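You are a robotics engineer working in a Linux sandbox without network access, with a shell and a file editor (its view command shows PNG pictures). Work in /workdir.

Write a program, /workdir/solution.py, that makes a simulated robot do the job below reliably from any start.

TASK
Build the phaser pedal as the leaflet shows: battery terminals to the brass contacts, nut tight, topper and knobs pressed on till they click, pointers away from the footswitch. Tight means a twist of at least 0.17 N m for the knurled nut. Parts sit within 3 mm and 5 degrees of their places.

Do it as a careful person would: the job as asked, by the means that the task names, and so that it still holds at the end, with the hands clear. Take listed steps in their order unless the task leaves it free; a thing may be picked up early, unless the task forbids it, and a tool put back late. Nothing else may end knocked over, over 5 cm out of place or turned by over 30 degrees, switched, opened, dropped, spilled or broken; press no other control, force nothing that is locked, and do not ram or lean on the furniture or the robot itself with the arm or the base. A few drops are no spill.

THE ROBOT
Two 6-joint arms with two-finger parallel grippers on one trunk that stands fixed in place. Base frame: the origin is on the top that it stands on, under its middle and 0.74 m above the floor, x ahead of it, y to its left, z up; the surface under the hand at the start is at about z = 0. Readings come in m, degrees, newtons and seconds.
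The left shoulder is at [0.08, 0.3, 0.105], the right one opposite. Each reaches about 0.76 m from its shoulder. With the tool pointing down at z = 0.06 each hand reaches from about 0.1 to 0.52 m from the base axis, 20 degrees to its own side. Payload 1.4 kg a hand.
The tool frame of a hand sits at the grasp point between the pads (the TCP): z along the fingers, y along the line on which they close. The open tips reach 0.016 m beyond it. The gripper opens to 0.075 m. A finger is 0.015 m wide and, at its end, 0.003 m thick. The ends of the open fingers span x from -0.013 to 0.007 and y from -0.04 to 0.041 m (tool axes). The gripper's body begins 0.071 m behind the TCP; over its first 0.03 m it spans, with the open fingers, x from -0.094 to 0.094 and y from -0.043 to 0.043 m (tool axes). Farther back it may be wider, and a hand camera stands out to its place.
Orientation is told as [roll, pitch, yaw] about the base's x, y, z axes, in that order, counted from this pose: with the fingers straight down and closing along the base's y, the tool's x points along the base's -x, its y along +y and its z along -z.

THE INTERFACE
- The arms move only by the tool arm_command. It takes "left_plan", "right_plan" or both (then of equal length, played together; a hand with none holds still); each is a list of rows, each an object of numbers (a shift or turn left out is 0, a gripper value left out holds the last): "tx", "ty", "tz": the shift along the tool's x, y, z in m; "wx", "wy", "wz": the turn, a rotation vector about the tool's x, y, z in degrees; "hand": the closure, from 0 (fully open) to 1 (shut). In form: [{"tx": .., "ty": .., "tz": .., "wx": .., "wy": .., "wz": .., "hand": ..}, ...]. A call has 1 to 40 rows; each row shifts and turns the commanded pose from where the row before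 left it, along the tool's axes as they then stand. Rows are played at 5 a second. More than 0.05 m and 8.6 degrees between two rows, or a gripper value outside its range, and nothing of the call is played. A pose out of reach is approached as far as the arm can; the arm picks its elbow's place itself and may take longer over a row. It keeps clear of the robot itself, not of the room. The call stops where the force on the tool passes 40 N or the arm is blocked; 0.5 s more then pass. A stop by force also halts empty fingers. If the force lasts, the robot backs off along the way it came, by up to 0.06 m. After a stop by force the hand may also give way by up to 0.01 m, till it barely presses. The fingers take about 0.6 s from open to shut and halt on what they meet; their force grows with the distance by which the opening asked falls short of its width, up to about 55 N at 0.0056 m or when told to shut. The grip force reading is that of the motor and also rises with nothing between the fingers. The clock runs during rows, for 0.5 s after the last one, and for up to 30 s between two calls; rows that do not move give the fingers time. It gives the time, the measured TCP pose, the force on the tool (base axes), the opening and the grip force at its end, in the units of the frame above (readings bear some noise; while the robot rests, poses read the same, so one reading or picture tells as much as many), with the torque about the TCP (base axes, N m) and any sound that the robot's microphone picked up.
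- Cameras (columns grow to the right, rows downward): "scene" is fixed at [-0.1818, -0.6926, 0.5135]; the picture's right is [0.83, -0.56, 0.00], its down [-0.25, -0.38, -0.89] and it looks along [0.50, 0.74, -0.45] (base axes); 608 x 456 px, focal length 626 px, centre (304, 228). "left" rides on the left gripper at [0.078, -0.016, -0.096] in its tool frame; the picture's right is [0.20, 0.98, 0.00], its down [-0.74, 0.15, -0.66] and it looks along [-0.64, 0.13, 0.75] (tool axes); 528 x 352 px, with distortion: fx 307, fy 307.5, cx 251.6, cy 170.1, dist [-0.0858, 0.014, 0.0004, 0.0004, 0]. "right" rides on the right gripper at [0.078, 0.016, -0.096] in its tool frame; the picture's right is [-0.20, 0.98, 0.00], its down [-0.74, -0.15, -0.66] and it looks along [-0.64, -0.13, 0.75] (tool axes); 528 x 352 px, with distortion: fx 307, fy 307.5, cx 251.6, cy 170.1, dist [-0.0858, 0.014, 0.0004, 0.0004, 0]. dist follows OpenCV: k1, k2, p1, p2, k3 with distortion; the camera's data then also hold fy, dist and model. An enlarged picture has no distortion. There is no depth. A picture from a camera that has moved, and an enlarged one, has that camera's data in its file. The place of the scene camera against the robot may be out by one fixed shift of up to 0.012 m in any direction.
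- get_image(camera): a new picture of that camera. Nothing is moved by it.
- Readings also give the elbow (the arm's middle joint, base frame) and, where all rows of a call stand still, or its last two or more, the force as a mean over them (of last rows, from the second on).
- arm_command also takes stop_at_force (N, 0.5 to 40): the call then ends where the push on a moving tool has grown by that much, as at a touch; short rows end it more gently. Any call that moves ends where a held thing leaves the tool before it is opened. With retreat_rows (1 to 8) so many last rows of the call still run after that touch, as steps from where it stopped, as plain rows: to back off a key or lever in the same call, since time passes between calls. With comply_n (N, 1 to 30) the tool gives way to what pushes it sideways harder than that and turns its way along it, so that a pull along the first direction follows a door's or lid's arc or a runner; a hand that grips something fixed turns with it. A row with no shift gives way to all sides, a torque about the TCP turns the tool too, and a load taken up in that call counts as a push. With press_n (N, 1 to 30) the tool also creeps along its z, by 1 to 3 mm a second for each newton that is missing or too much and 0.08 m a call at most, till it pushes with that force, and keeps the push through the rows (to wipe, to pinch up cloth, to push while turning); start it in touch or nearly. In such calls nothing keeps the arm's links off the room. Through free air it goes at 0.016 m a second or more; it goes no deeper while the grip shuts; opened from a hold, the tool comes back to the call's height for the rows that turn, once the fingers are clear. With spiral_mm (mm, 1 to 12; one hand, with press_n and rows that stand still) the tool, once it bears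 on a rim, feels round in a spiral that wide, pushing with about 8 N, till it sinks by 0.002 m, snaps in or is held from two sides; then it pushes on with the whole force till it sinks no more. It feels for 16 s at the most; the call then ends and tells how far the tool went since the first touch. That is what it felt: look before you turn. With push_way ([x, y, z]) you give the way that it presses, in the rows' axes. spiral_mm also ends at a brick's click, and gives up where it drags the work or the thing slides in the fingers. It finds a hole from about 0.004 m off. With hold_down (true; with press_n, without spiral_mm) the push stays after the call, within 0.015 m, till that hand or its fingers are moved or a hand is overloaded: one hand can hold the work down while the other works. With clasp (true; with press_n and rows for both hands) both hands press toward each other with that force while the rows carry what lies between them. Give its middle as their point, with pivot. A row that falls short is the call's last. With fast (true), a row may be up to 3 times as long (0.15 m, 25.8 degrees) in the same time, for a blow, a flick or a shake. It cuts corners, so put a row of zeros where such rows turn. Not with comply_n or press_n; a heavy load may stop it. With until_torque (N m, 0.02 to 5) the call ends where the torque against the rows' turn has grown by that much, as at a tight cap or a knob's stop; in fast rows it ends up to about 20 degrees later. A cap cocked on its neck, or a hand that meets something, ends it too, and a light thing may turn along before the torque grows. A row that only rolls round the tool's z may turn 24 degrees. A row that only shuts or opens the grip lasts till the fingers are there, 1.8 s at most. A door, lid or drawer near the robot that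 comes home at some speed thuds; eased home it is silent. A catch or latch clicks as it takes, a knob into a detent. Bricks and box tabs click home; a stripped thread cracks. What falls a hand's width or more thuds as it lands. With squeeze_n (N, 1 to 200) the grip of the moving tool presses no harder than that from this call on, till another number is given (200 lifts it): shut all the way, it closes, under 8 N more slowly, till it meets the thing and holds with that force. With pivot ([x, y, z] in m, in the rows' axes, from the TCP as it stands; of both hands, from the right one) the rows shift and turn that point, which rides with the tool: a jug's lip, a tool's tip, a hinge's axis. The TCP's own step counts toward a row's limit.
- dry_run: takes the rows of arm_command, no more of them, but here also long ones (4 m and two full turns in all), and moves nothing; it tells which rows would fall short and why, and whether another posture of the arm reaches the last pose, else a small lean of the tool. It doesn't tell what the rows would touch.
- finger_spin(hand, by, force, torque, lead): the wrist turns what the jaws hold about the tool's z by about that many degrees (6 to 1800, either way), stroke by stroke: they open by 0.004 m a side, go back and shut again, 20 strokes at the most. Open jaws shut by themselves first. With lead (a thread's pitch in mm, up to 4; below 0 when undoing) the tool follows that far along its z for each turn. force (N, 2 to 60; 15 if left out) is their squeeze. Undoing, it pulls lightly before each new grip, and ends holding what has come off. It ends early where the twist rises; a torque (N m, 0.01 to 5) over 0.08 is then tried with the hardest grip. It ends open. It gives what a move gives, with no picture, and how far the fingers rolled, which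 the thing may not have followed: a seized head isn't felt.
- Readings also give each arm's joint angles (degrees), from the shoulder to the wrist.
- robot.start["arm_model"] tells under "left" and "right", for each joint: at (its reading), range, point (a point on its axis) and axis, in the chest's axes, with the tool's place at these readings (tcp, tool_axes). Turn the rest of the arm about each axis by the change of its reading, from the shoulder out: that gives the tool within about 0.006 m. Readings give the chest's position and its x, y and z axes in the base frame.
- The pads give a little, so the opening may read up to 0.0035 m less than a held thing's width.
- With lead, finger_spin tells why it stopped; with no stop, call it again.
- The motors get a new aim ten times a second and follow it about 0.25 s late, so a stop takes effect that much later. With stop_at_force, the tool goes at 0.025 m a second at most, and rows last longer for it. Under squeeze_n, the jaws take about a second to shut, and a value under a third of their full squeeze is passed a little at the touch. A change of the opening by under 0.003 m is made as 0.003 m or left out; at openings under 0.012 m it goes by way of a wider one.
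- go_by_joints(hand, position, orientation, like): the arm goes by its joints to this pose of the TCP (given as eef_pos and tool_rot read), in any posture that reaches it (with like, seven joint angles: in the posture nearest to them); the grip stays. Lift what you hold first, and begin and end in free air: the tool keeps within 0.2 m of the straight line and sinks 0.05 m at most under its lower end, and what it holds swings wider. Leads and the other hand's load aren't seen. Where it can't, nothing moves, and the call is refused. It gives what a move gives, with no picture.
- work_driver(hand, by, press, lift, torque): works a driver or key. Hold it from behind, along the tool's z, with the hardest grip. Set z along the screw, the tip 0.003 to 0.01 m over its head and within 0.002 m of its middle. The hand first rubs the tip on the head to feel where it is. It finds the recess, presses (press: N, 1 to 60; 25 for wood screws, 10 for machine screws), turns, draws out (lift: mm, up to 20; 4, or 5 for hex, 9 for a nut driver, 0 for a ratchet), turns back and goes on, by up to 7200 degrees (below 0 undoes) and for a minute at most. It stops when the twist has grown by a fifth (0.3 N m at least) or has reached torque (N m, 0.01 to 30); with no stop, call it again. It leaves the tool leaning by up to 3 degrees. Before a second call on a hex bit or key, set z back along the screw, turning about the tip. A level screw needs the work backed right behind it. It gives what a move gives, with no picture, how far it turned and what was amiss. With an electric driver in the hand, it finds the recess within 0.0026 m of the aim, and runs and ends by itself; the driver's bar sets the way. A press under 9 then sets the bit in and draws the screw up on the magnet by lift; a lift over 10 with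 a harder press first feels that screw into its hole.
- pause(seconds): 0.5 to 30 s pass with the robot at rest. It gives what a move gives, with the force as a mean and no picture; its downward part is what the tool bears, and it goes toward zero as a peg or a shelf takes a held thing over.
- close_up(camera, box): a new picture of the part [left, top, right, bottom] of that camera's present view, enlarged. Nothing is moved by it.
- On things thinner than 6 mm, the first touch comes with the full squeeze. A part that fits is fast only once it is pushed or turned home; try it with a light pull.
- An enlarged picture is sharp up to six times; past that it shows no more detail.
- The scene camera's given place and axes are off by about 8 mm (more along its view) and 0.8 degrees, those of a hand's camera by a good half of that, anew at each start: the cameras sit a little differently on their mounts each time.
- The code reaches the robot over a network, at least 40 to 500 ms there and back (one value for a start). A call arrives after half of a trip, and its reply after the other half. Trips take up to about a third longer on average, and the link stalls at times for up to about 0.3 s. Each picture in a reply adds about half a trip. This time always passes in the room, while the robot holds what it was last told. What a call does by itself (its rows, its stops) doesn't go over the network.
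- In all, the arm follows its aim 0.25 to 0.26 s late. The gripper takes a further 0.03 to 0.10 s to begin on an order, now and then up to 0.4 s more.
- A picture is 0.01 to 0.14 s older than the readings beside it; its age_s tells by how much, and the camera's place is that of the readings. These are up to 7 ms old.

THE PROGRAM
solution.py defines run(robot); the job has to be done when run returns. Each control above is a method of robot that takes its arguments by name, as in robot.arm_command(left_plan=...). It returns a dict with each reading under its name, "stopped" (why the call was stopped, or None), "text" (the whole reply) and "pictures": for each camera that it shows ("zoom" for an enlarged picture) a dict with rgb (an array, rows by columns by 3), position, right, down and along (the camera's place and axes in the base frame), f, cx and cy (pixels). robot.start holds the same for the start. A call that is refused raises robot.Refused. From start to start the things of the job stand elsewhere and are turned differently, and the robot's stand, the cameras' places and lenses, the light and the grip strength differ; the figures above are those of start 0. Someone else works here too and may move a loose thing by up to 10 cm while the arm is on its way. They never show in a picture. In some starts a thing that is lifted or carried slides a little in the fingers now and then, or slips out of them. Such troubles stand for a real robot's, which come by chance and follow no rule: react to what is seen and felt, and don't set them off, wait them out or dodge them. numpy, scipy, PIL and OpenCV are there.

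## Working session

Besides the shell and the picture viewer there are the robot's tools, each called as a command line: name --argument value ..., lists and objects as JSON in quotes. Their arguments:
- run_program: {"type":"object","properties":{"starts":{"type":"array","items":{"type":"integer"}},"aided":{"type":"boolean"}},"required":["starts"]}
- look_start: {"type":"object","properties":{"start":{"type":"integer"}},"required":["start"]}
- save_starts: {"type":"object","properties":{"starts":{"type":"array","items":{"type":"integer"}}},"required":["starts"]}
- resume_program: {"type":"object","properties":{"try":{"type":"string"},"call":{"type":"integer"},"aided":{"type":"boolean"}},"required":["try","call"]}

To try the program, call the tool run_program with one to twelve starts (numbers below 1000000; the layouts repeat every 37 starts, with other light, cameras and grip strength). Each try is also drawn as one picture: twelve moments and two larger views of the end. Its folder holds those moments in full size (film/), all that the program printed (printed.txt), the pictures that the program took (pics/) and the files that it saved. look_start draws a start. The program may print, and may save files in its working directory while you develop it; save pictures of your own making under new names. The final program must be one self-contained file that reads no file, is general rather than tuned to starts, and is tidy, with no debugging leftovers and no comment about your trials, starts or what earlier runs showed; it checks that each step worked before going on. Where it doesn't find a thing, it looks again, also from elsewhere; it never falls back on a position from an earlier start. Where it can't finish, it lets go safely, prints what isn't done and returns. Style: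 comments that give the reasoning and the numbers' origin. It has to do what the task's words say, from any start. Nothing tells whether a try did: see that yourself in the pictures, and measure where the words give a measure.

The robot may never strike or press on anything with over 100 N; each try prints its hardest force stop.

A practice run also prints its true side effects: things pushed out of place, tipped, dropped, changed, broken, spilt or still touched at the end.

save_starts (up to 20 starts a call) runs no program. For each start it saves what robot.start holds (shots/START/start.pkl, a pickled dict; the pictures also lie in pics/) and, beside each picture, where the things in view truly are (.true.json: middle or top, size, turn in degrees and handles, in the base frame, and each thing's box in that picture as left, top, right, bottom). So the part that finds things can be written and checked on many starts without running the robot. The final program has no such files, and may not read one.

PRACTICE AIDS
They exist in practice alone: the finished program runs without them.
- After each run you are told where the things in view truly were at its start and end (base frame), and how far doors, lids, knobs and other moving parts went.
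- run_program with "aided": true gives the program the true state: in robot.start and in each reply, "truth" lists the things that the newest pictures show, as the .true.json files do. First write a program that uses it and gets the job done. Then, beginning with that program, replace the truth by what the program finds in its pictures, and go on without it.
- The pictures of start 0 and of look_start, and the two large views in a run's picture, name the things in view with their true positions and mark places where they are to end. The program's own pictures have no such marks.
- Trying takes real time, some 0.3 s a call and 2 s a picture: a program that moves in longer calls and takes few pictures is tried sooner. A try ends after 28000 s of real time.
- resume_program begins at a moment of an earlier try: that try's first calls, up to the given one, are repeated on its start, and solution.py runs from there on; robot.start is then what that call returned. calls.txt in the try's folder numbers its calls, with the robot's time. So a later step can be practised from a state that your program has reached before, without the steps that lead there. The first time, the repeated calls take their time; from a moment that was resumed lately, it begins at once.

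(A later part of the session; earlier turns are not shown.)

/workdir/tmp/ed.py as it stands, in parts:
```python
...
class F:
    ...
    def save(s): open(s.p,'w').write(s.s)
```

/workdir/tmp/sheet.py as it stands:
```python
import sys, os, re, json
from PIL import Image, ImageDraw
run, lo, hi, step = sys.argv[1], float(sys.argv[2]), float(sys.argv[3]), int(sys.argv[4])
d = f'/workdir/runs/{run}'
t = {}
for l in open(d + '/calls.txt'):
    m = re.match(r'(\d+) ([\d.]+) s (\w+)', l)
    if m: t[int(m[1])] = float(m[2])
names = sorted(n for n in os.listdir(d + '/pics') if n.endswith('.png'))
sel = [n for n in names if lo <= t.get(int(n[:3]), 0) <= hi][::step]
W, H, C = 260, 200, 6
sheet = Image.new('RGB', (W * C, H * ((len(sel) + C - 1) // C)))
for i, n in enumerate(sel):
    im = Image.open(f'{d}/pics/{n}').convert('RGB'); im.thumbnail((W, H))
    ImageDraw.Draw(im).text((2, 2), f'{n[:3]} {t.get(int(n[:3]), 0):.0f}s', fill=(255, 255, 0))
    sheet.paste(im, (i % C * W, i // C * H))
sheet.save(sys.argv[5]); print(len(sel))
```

View /workdir/tmp/s33.png

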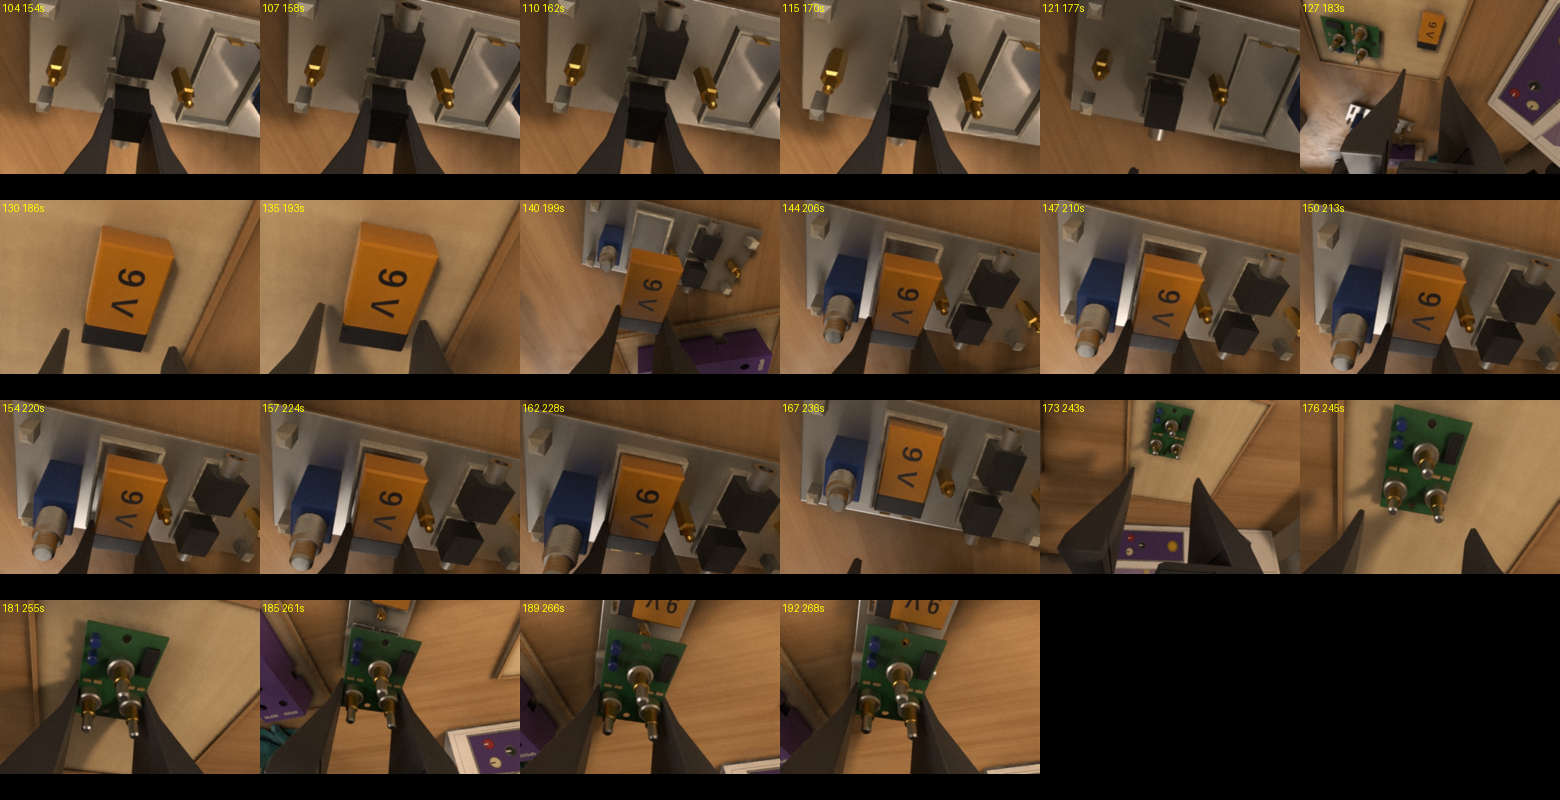

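View /workdir/tmp/l.png

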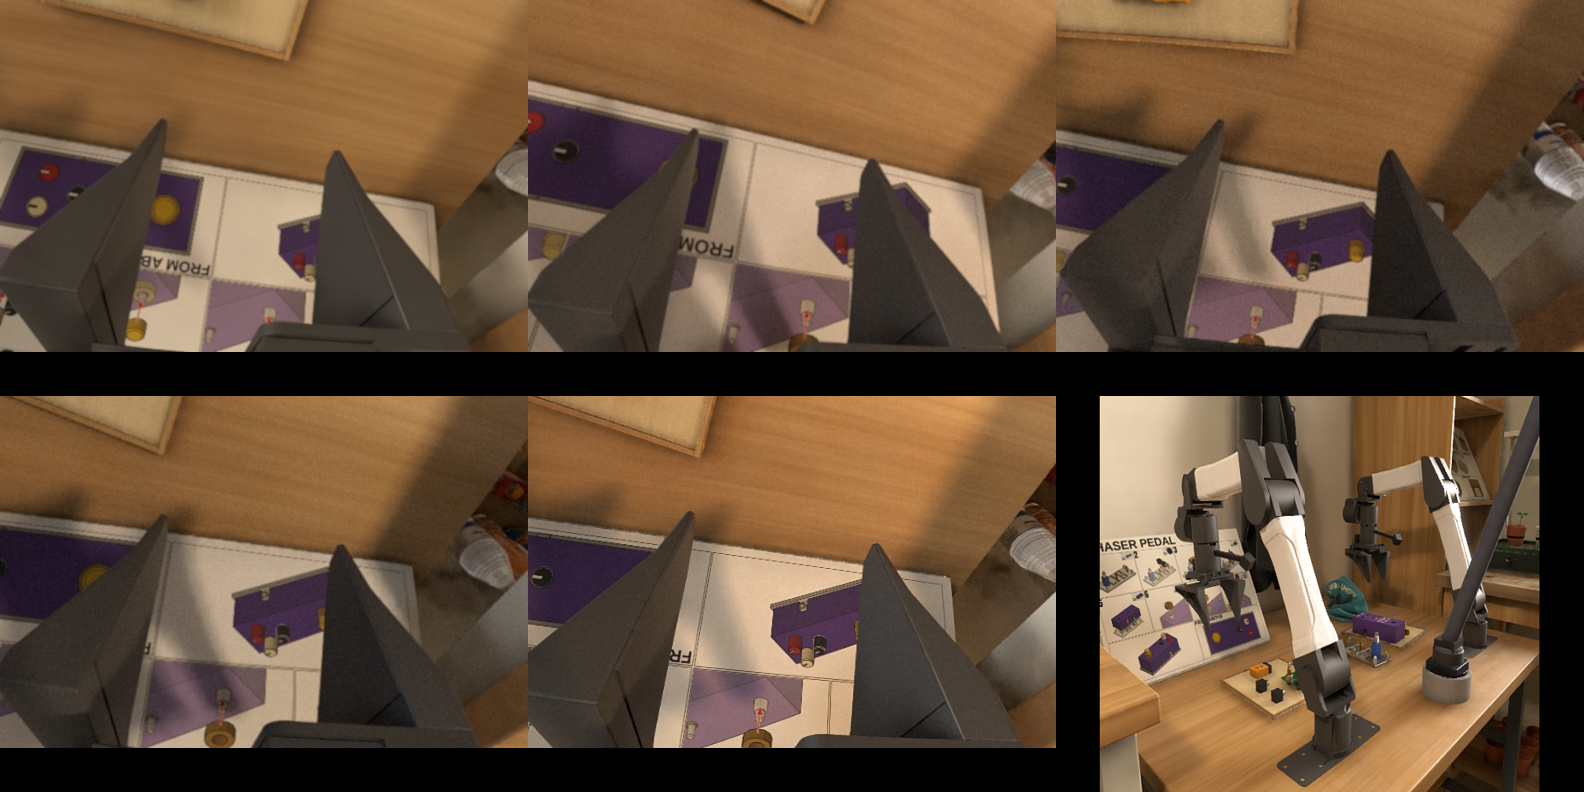

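```bash
cd /workdir && python3 tmp/sheet.py 058_start351 110 200 2 tmp/s351.png && python3 - <<'EOF'
from PIL import Image
a=Image.open('/workdir/tmp/s35.png');b=Image.open('/workdir/tmp/s351.png')
S=Image.new('RGB',(a.width,a.height+b.height));S.paste(a,(0,0));S.paste(b,(0,a.height));S.save('/workdir/tmp/a.png')
EOF
sed -n 1,470p solution.py
```

```text
25
"""Builds the phaser pedal from its kit.

The leaflet's order is: two jacks with their noses outward, the battery with its terminals to the brass contacts,
the circuit board, the shell, the knurled nut, the topper, and three knobs (black on MIX, red on DEPTH, cream on SPEED)
with their pointers away from the footswitch.

The parts fit to about a millimetre, while the hands are a centimetre or more from where they are read. So nothing is
placed by the readings alone. Models of the parts' edges are fitted to enlarged pictures from both hand cameras, and
one Kalman filter turns these fits into the poses of the parts and the errors of the arms and cameras. One hand works
while the other stands aside and watches. Each step is checked by sight, grip width, click or twist; a part that has
been moved, dropped or knocked over is sought again, stood up if need be, and fitted anew.
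"""

from dataclasses import dataclass, replace
from functools import lru_cache
from itertools import combinations_with_replacement, product

import cv2
import numpy as np
from scipy.spatial import ConvexHull
from scipy.spatial.transform import Rotation


# ---------------------------------------------------------------------------------------------
# Poses. Everything inside the program is in millimetres and degrees; a pose is a 4 x 4 matrix.
# ---------------------------------------------------------------------------------------------

def pose(place=(0, 0, 0), yaw=0.0, pitch=0.0, roll=0.0):
    out = np.eye(4)
    out[:3, :3] = Rotation.from_euler("xyz", [roll, pitch, yaw], degrees=True).as_matrix()
    out[:3, 3] = place
    return out


def inv(a):
    out = np.eye(4)
    out[:3, :3] = a[:3, :3].T
    out[:3, 3] = -a[:3, :3].T @ a[:3, 3]
    return out


def apply(a, points):
    return np.asarray(points, float) @ a[:3, :3].T + a[:3, 3]


def nudge(a, step):
    """The pose shifted by step[:3] and turned about its own origin by step[3:] (outer axes)."""
    out = a.copy()
    out[:3, 3] += step[:3]
    out[:3, :3] = cv2.Rodrigues(np.radians(np.asarray(step[3:], float)))[0] @ a[:3, :3]
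    return out


def gap(a, b):
    """The step that nudges b into a."""
    turn = Rotation.from_matrix(a[:3, :3] @ b[:3, :3].T).as_rotvec(degrees=True)
    return np.r_[a[:3, 3] - b[:3, 3], turn]


def wrap(angle, period=360.0):
    return (angle + period / 2) % period - period / 2


def yaw_of(a):
    """The heading of a pose, taken from its y axis so that it also serves a hand that points down."""
    return np.degrees(np.arctan2(-a[0, 1], a[1, 1]))


def tilt_of(a):
    return np.degrees(np.arccos(np.clip(a[2, 2], -1, 1)))


def lifted(a, height):
    return nudge(a, [0, 0, height, 0, 0, 0])


def norm(v):
    return float(np.linalg.norm(v))


def unit(v):
    return v / np.linalg.norm(v, axis=-1, keepdims=True)


# The tool's axes with the fingers straight down, closing along y.
DOWN = np.diag([-1.0, 1.0, -1.0, 1.0])


def hand_pose(place, yaw=0.0, pitch=0.0, roll=0.0):
    """A tool pose: fingers down, leaning by pitch and roll in its own heading yaw."""
    return pose(place, yaw, pitch, roll) @ DOWN


# ---------------------------------------------------------------------------------------------
# Shapes: the edges that a thing shows in a picture, and convex solids that hide what is behind.
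# ---------------------------------------------------------------------------------------------

def ring(x, y, z, radius, sides=24, phase=0.0):
    angle = np.radians(phase) + np.arange(sides) * 2 * np.pi / sides
    return np.c_[x + radius * np.cos(angle), y + radius * np.sin(angle), np.full(sides, float(z))]


def rect(x0, x1, y0, y1, z):
    return np.array([[x0, y0, z], [x1, y0, z], [x1, y1, z], [x0, y1, z]], float)


class Shape:
    def __init__(self):
        self.lines = []     # (start, end, weight) of every sharp edge
        self.tubes = []     # (start, end, radius, weight): their outline depends on the view
        self.solids = []    # corner points of convex solids
        self._planes = None

    def loop(self, points, weight=1.0, closed=True):
        points = np.asarray(points, float)
        ends = np.roll(points, -1, 0) if closed else points[1:]
        self.lines += [(a, b, weight) for a, b in zip(points, ends)]

    def solid(self, *points):
        self.solids.append(np.vstack(points))

    def prism(self, low, high, weights=(1, 1, 1)):
        """A convex solid between two outlines; the weights are of its lower, upright and upper edges."""
        self.solid(low, high)
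        if weights[0]:
            self.loop(low, weights[0])
        if weights[1]:
            self.lines += [(a, b, weights[1]) for a, b in zip(low, high)]
        if weights[2]:
            self.loop(high, weights[2])

    def box(self, x0, x1, y0, y1, z0, z1, weights=(1, 1, 1)):
        self.prism(rect(x0, x1, y0, y1, z0), rect(x0, x1, y0, y1, z1), weights)

    def post(self, x, y, z0, z1, radius, weights=(1, 1, 1)):
        """An upright cylinder."""
        self.prism(ring(x, y, z0, radius), ring(x, y, z1, radius), (weights[0], 0, weights[2]))
        self.tubes.append((np.array([x, y, z0], float), np.array([x, y, z1], float), radius, weights[1]))

    def add(self, other, at):
        """Builds another shape in at a pose; returns the whole."""
        self.lines += [(apply(at, a), apply(at, b), w) for a, b, w in other.lines]
        self.tubes += [(apply(at, a), apply(at, b), r, w) for a, b, r, w in other.tubes]
        self.solids += [apply(at, s) for s in other.solids]
        self._planes = None
        return self

    def corners(self):
        """The corners of the box round it."""
        points = np.vstack(self.solids)
        return np.stack(np.meshgrid(*zip(points.min(0), points.max(0))), -1).reshape(-1, 3)

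    def segments(self, eye):
        """Starts, ends and weights of all edges as seen from the point eye, hidden ones included."""
        found = list(self.lines)
        for a, b, radius, weight in self.tubes:
            axis = (b - a) / norm(b - a)
            toward = (eye - a) - axis * ((eye - a) @ axis)
            cos = min(radius / norm(toward), 1.0)
            toward = toward / norm(toward)
            for side in (-1, 1):
                out = radius * (cos * toward + side * np.sqrt(1 - cos * cos) * np.cross(axis, toward))
                found.append((a + out, b + out, weight))
        if not found:
            return np.zeros((0, 3)), np.zeros((0, 3)), np.zeros(0)
        return tuple(np.array(column, float) for column in zip(*found))

    def hides(self, eye, points, grow=-0.12):
        """Which points lie behind or in a solid. Shrunk a little, a solid leaves its own edges in view."""
        if self._planes is None:
            self._planes = []
            for corners in self.solids:
                middle = corners.mean(0)
                planes = np.unique(ConvexHull(corners).equations.round(6), axis=0)
                self._planes.append((planes, middle, np.linalg.norm(corners - middle, axis=1).max()))
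        rays = points - eye
        length2 = (rays * rays).sum(1)
        hidden = np.zeros(len(points), bool)
        for planes, middle, radius in self._planes:
            to_middle = middle - eye
            miss2 = to_middle @ to_middle - (rays @ to_middle) ** 2 / length2
            near = np.nonzero((miss2 < (radius + 2 * abs(grow)) ** 2) & ~hidden)[0]
            if not len(near):
                continue
            rate = rays[near] @ planes[:, :3].T
            rate[np.abs(rate) < 1e-9] = 1e-9
            cross = -(planes[:, :3] @ eye + planes[:, 3] - grow) / rate
            enter = np.where(rate < 0, cross, 0).max(1)
            leave = np.where(rate > 0, cross, 1).min(1)
            hidden[near] = enter < leave
        return hidden

    def shades(self, at, points, margin, side):
        """Whether the shape at this pose hides any of these points from far above (side 1) or below (side -1)."""
        return self.hides(apply(inv(at), at[:3, 3] + (0, 0, side * 5000)), apply(inv(at), points), margin).any()


# ---------------------------------------------------------------------------------------------
# Pictures, and fitting shapes to their edges.
# ---------------------------------------------------------------------------------------------

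MARGIN = 70     # the farthest shift of an outline in a search, in half pixels


class Picture:
    """A picture without distortion, and the frame of the camera that took it."""

    def __init__(self, data, camera):
        self.camera = camera
        self.rgb = np.ascontiguousarray(data["rgb"])
        self.f, self.centre = float(data["f"]), np.array([data["cx"], data["cy"]]) - 0.5
        self.size = np.array(self.rgb.shape[1::-1])
        # In logarithms an edge is as strong in a shadow as in the light; the offset calms the grain.
        self.log = np.log(cv2.GaussianBlur(self.rgb.astype(np.float32), (0, 0), 0.8) + 24.0)
        # But the lens blurs the light itself: only there does an edge stay in its place.
        self.light = cv2.GaussianBlur((self.rgb.astype(np.float32) / 255) ** 1.8, (0, 0), 0.8)
        self._maps = None

    def project(self, camera, points):
        local = apply(inv(camera), points)
        depth = np.maximum(local[..., 2], 1e-3)
        return self.centre + self.f * local[..., :2] / depth[..., None], depth

    def inside(self, pixels, margin=3):
        return np.all((pixels >= margin) & (pixels <= self.size - 1 - margin), axis=-1)

    def edge_maps(self):
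        """At half size, for each of eight directions: how surely such an edge is near, less the clutter there."""
        if self._maps is None:
            gx, gy = cv2.Sobel(self.log, -1, 1, 0) / 8, cv2.Sobel(self.log, -1, 0, 1) / 8
            maps = []
            for angle in np.arange(8) * np.pi / 8:
                cos, sin = np.float32(np.cos(angle)), np.float32(np.sin(angle))
                slope = np.linalg.norm(cos * gx + sin * gy, axis=2) - np.linalg.norm(cos * gy - sin * gx, axis=2)
                slope = np.maximum(slope, 0) ** 2
                near = cv2.GaussianBlur(cv2.dilate(slope / (slope + 0.03 ** 2), np.ones((3, 3))), (0, 0), 1.2)
                maps.append(cv2.resize(near, tuple(self.size // 2), interpolation=cv2.INTER_AREA))
            maps = np.array(maps)
            self._maps = np.pad(maps - 0.7 * maps.mean(0), ((0, 0), (MARGIN, MARGIN), (MARGIN, MARGIN)))
        return self._maps


def sample(image, pixels):
    """The image's values at pixel positions of any leading shape."""
    flat = pixels.reshape(-1, 2).astype(np.float32)
    count, width = len(flat), 1024
    grid = np.zeros((-(-max(count, 1) // width) * width, 2), np.float32)
    grid[:count] = flat
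    values = cv2.remap(image, grid.reshape(-1, width, 2), None, cv2.INTER_LINEAR, borderMode=cv2.BORDER_REPLICATE)
    return values.reshape((-1,) + image.shape[2:])[:count].reshape(pixels.shape[:-1] + image.shape[2:])


class Outline:
    """Points a few pixels apart on the edges of one thing that a picture should show."""

    def __init__(self, picture, camera, shape, at, screens, spacing=4.0):
        eye = apply(inv(at), camera[:3, 3])
        starts, ends, weights = shape.segments(eye)
        a, depth_a = picture.project(camera, apply(at, starts))
        b, depth_b = picture.project(camera, apply(at, ends))
        length = np.linalg.norm(b - a, axis=1) * (np.minimum(depth_a, depth_b) > 20) * (weights > 0)
        count = np.minimum(np.ceil(length / spacing), 300).astype(int)
        index = np.repeat(np.arange(len(count)), count)
        part = (np.arange(count.sum()) - np.repeat(np.cumsum(count) - count, count) + 0.5) / count[index]
        points = starts[index] + part[:, None] * (ends - starts)[index]
        world = apply(at, points)
        pixels, depth = picture.project(camera, world)
        keep = ~shape.hides(eye, points)
        weights = (weights * np.minimum(length / np.maximum(count, 1) / spacing, 1))[index]
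        self.spacing = spacing
        self.whole = max(spacing * (weights * depth)[keep].sum() / picture.f, 1.0)      # mm, were nothing in the way
        keep &= picture.inside(pixels)
        for other, other_at, grow in screens:
            back = inv(other_at)
            keep[keep] = ~other.hides(apply(back, camera[:3, 3]), apply(back, world[keep]), grow)
        self.points, self.pixels, self.depth, self.weights = points[keep], pixels[keep], depth[keep], weights[keep]
        along = (b - a)[index[keep]] / length[index[keep], None]
        self.normals = np.c_[-along[:, 1], along[:, 0]]

    def length(self, picture):
        """How much of it is in view, in millimetres."""
        return self.spacing * (self.weights * self.depth).sum() / picture.f

    def profiles(self, picture, reach):
        """The edge strength across each point, in pixel steps from -reach to reach."""
        steps = np.arange(-reach - 1, reach + 2)
        across = self.pixels[:, None] + steps[None, :, None] * self.normals[:, None]
        along = np.c_[self.normals[:, 1], -self.normals[:, 0]][:, None] * 1.5
        before, here, after = (sample(picture.log, across + k * along) for k in (-1, 0, 1))
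        mean = (before + here + after) / 3
        slope = np.linalg.norm(mean[:, 2:] - mean[:, :-2], axis=2) / 2
        # An edge that runs across the expected one does not count.
        askew = np.linalg.norm(after - before, axis=2)[:, 1:-1] / 3
        return np.maximum(slope - askew, 0) * picture.inside(across[:, 1:-1], 1)

    def find_edges(self, picture, reach, most=4):
        """Notes, for each point, where the strongest edges across it lie and how much they are trusted."""
        strength = self.profiles(picture, reach + 1)
        left, mid, right = strength[:, :-2], strength[:, 1:-1], strength[:, 2:]
        peaks = np.where((mid >= left) & (mid > right), mid, 0)
        best = np.argsort(-peaks, axis=1)[:, :most]
        peaks = np.take_along_axis(peaks, best, 1)
        # Each edge is placed at the middle of the steepest part of the light's slope there.
        steps = (best - reach)[..., None] + np.arange(-2.5, 2.6, 0.5)
        light = sample(picture.light, self.pixels[:, None, None] + steps[..., None] * self.normals[:, None, None])
        slope = np.linalg.norm(light[:, :, 2:] - light[:, :, :-2], axis=-1)
        steep = np.maximum(slope - 0.7 * slope[..., 1:-1].max(-1, keepdims=True), 0) + 1e-9
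        self.found = (self.pixels * self.normals).sum(1)[:, None] + (steep * steps[..., 1:-1]).sum(-1) / steep.sum(-1)
        # Grain makes slopes of about 0.01 a pixel; from 0.04 on an edge is surely one.
        self.trust = peaks ** 2 / (peaks ** 2 + 0.03 ** 2)

    def match(self, pixels, spread):
        """The distance from each point to its likeliest edge, and the weight of that match."""
        miss = self.found - (pixels * self.normals).sum(1)[:, None]
        belief = self.trust * np.exp(-0.5 * (miss / np.reshape(spread, (-1, 1))) ** 2)
        total = belief.sum(1)
        return (belief * miss).sum(1) / (total + 1e-12), self.weights * total / (total + 0.15)


# ---------------------------------------------------------------------------------------------
# What is believed about the arms, the cameras and the things: one Kalman filter for all of it.
# Since the errors are tied together, a part's place as seen from a hand is known much better
# than the place of either, and every picture also calibrates the arm that took it.
# ---------------------------------------------------------------------------------------------

class Belief:
    def __init__(self):
        self.cov = np.zeros((0, 0))
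        self.owners = []

    def claim(self, spread, correct):
        """Adds six unknowns with these standard deviations; correct(step) applies a change to them."""
        slot = slice(len(self.cov), len(self.cov) + 6)
        self.cov = np.pad(self.cov, (0, 6))
        self.owners.append((slot, correct))
        self.fade(slot, 0, spread)
        return slot

    def fade(self, slot, kept, spread):
        """Keeps a share of what is known of six unknowns and adds fresh doubt."""
        self.cov[slot] *= kept
        self.cov[:, slot] *= kept
        self.cov[slot, slot] += np.diag(np.square(spread))

    def learn(self, rates, sureness, miss):
        """Takes in a fitted pose. miss() is the step still wanting to it, sureness the fit's information."""
        tied = self.cov @ rates.T
        doubt = rates @ tied
        for _ in range(3):      # repeated, because turns of a few degrees are not quite linear
            step = tied @ np.linalg.solve(doubt + 1e-9 * np.eye(len(doubt)), miss())
            for slot, correct in self.owners:
                correct(step[slot])
        self.cov -= tied @ np.linalg.solve(np.eye(len(doubt)) + sureness @ doubt, sureness) @ tied.T
        self.cov = (self.cov + self.cov.T) / 2


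def lever(arm):
    """How a step of a body shows at a point that lies by arm from its origin."""
    out = np.eye(6)
    out[:3, 3:] = np.radians(np.cross(np.eye(3), arm)).T
    return out


class Uncertain:
    """Something with a pose(), and with rates() that tell how this changes with each unknown of the belief."""

    def rates_from(self, other):
        """The rates of its pose as another sees it."""
        return self.rates() - lever(self.pose()[:3, 3] - other.pose()[:3, 3]) @ other.rates()

    def doubt_from(self, other):
        rates = self.rates_from(other)
        return rates @ self.belief.cov @ rates.T


class Frame(Uncertain):
    """Something that stands free or rides on a parent."""

    def __init__(self, belief, parent, local, spread):
        self.belief, self.parent, self.local = belief, parent, local
        self.slot = belief.claim(spread, self.correct)

    def correct(self, step):
        self.local = nudge(self.local, step)

    def pose(self):
        return self.local if self.parent is None else self.parent.pose() @ self.local

    def rates(self):
        if self.parent is None:
            out = np.zeros((6, len(self.belief.cov)))
            out[:, self.slot] = np.eye(6)
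            return out
        on = self.parent.pose()
        out = lever(on[:3, :3] @ self.local[:3, 3]) @ self.parent.rates()
        out[:, self.slot] += np.kron(np.eye(2), on[:3, :3])
        return out

    def put(self, parent, local, spread):
        """Starts afresh from a new pose."""
        self.parent, self.local = parent, local
        self.belief.fade(self.slot, 0, spread)

    def hand_to(self, parent, spread):
        """Stays where it is, give or take the spread, but rides on another parent from now on."""
        before, now = self.rates(), self.pose()
        self.parent, self.local = parent, now if parent is None else inv(parent.pose()) @ now
        after = self.rates()
        own = after[:, self.slot].copy()
        after[:, self.slot] = 0
        change = np.eye(len(self.belief.cov))
        change[self.slot] = own.T @ (before - after)
        self.belief.cov = change @ self.belief.cov @ change.T
        self.loosen(spread)

    def loosen(self, spread):
        self.belief.fade(self.slot, 1, spread)


# ---------------------------------------------------------------------------------------------
# The kit. Sizes are measured from enlarged pictures of the parts. Each part's origin is the
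# middle of its underside; x runs from the footswitch to the knobs and y to the left of that.
# ---------------------------------------------------------------------------------------------

PLATE = 5.5                                     # the base plate's top, on which jacks, battery and shell stand
JACK_SEATS = [(28.0, -14.2), (28.0, 14.2)]
BATTERY_SEAT = (-19.0, 0.0)
STANDOFFS, STANDOFF_TOP, PIN_TOP = (3.0, 60.0), 25.6, 32.5
BOARD_X = 31.5
FOOTSWITCH_X, BUSHING_TOP = -49.0, 57.3
POTS = [(19.0, 0.0), (46.0, -14.0), (46.0, 14.0)]      # MIX, DEPTH, SPEED
SHELL_HEIGHT, NUT_WIDTH = 42.0, 24.0
TOPPER_FOOT, KNOB_FOOT = 57.9, 48.9             # where these sit once they have clicked


def add_pocket(shape, x, y, half_x, half_y, top, wall=2.06, bevel=1.12):
    outer = [rect(x - half_x, x + half_x, y - half_y, y + half_y, z) for z in (PLATE, top)]
    inner = [rect(x - half_x + wall, x + half_x - wall, y - half_y + wall, y + half_y - wall, z)
             for z in (PLATE, top - bevel)]
    for outline, weight in zip(outer + inner, (0.7, 1, 0.5, 1)):
        shape.loop(outline, weight)
    for k in range(4):
        shape.solid(*[outline[[k, (k + 1) % 4]] for outline in outer + inner])


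def base_shape():
    shape = Shape()
    shape.box(-74.8, 74.8, -31.8, 31.8, 0, PLATE, (0.3, 0, 1))
    for x, y in JACK_SEATS:
        add_pocket(shape, x, y, 10.33, 11.34, 10.47)
    add_pocket(shape, *BATTERY_SEAT, 15.53, 25.58, 11.44)
    for side in (-1, 1):
        x = BATTERY_SEAT[0] + side * 6.53
        shape.box(x - 3, x + 3, -24.9, -23.9, 11, 17.4, (0, 1, 1))
        for y in (-22.5, 22.5):
            x = side * 65.5
            shape.box(x - 3.07, x + 3.07, y - 3.07, y + 3.07, PLATE, 19.4)
            shape.prism(rect(x - 3.07, x + 3.07, y - 3.07, y + 3.07, 19.4),
                        rect(x - 1.1, x + 1.1, y - 1.1, y + 1.1, 21.5), (0, 0.5, 0.5))
    for x in STANDOFFS:
        shape.prism(ring(x, 0, PLATE, 4.18, 6), ring(x, 0, 24.3, 4.18, 6))
        shape.solid(ring(x, 0, 24.3, 4.18, 6), ring(x, 0, STANDOFF_TOP, 3.3, 6))
        shape.post(x, 0, STANDOFF_TOP, PIN_TOP - 1.5, 1.83, (0, 1, 0))
    x = FOOTSWITCH_X
    shape.box(x - 8.27, x + 8.27, -8.67, 8.67, PLATE, 42.5)
    shape.post(x, 0, 42.5, 55.4, 5.97, (1, 1, 0.5))
    shape.solid(ring(x, 0, 55.4, 5.97), ring(x, 0, BUSHING_TOP, 4.9))
    shape.post(x, 0, BUSHING_TOP, 64.1, 4.0, (0.5, 1, 0.5))
    shape.prism(ring(x, 0, 64.1, 4.0), ring(x, 0, 65.4, 3.03), (0, 0, 1))
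    return shape
```

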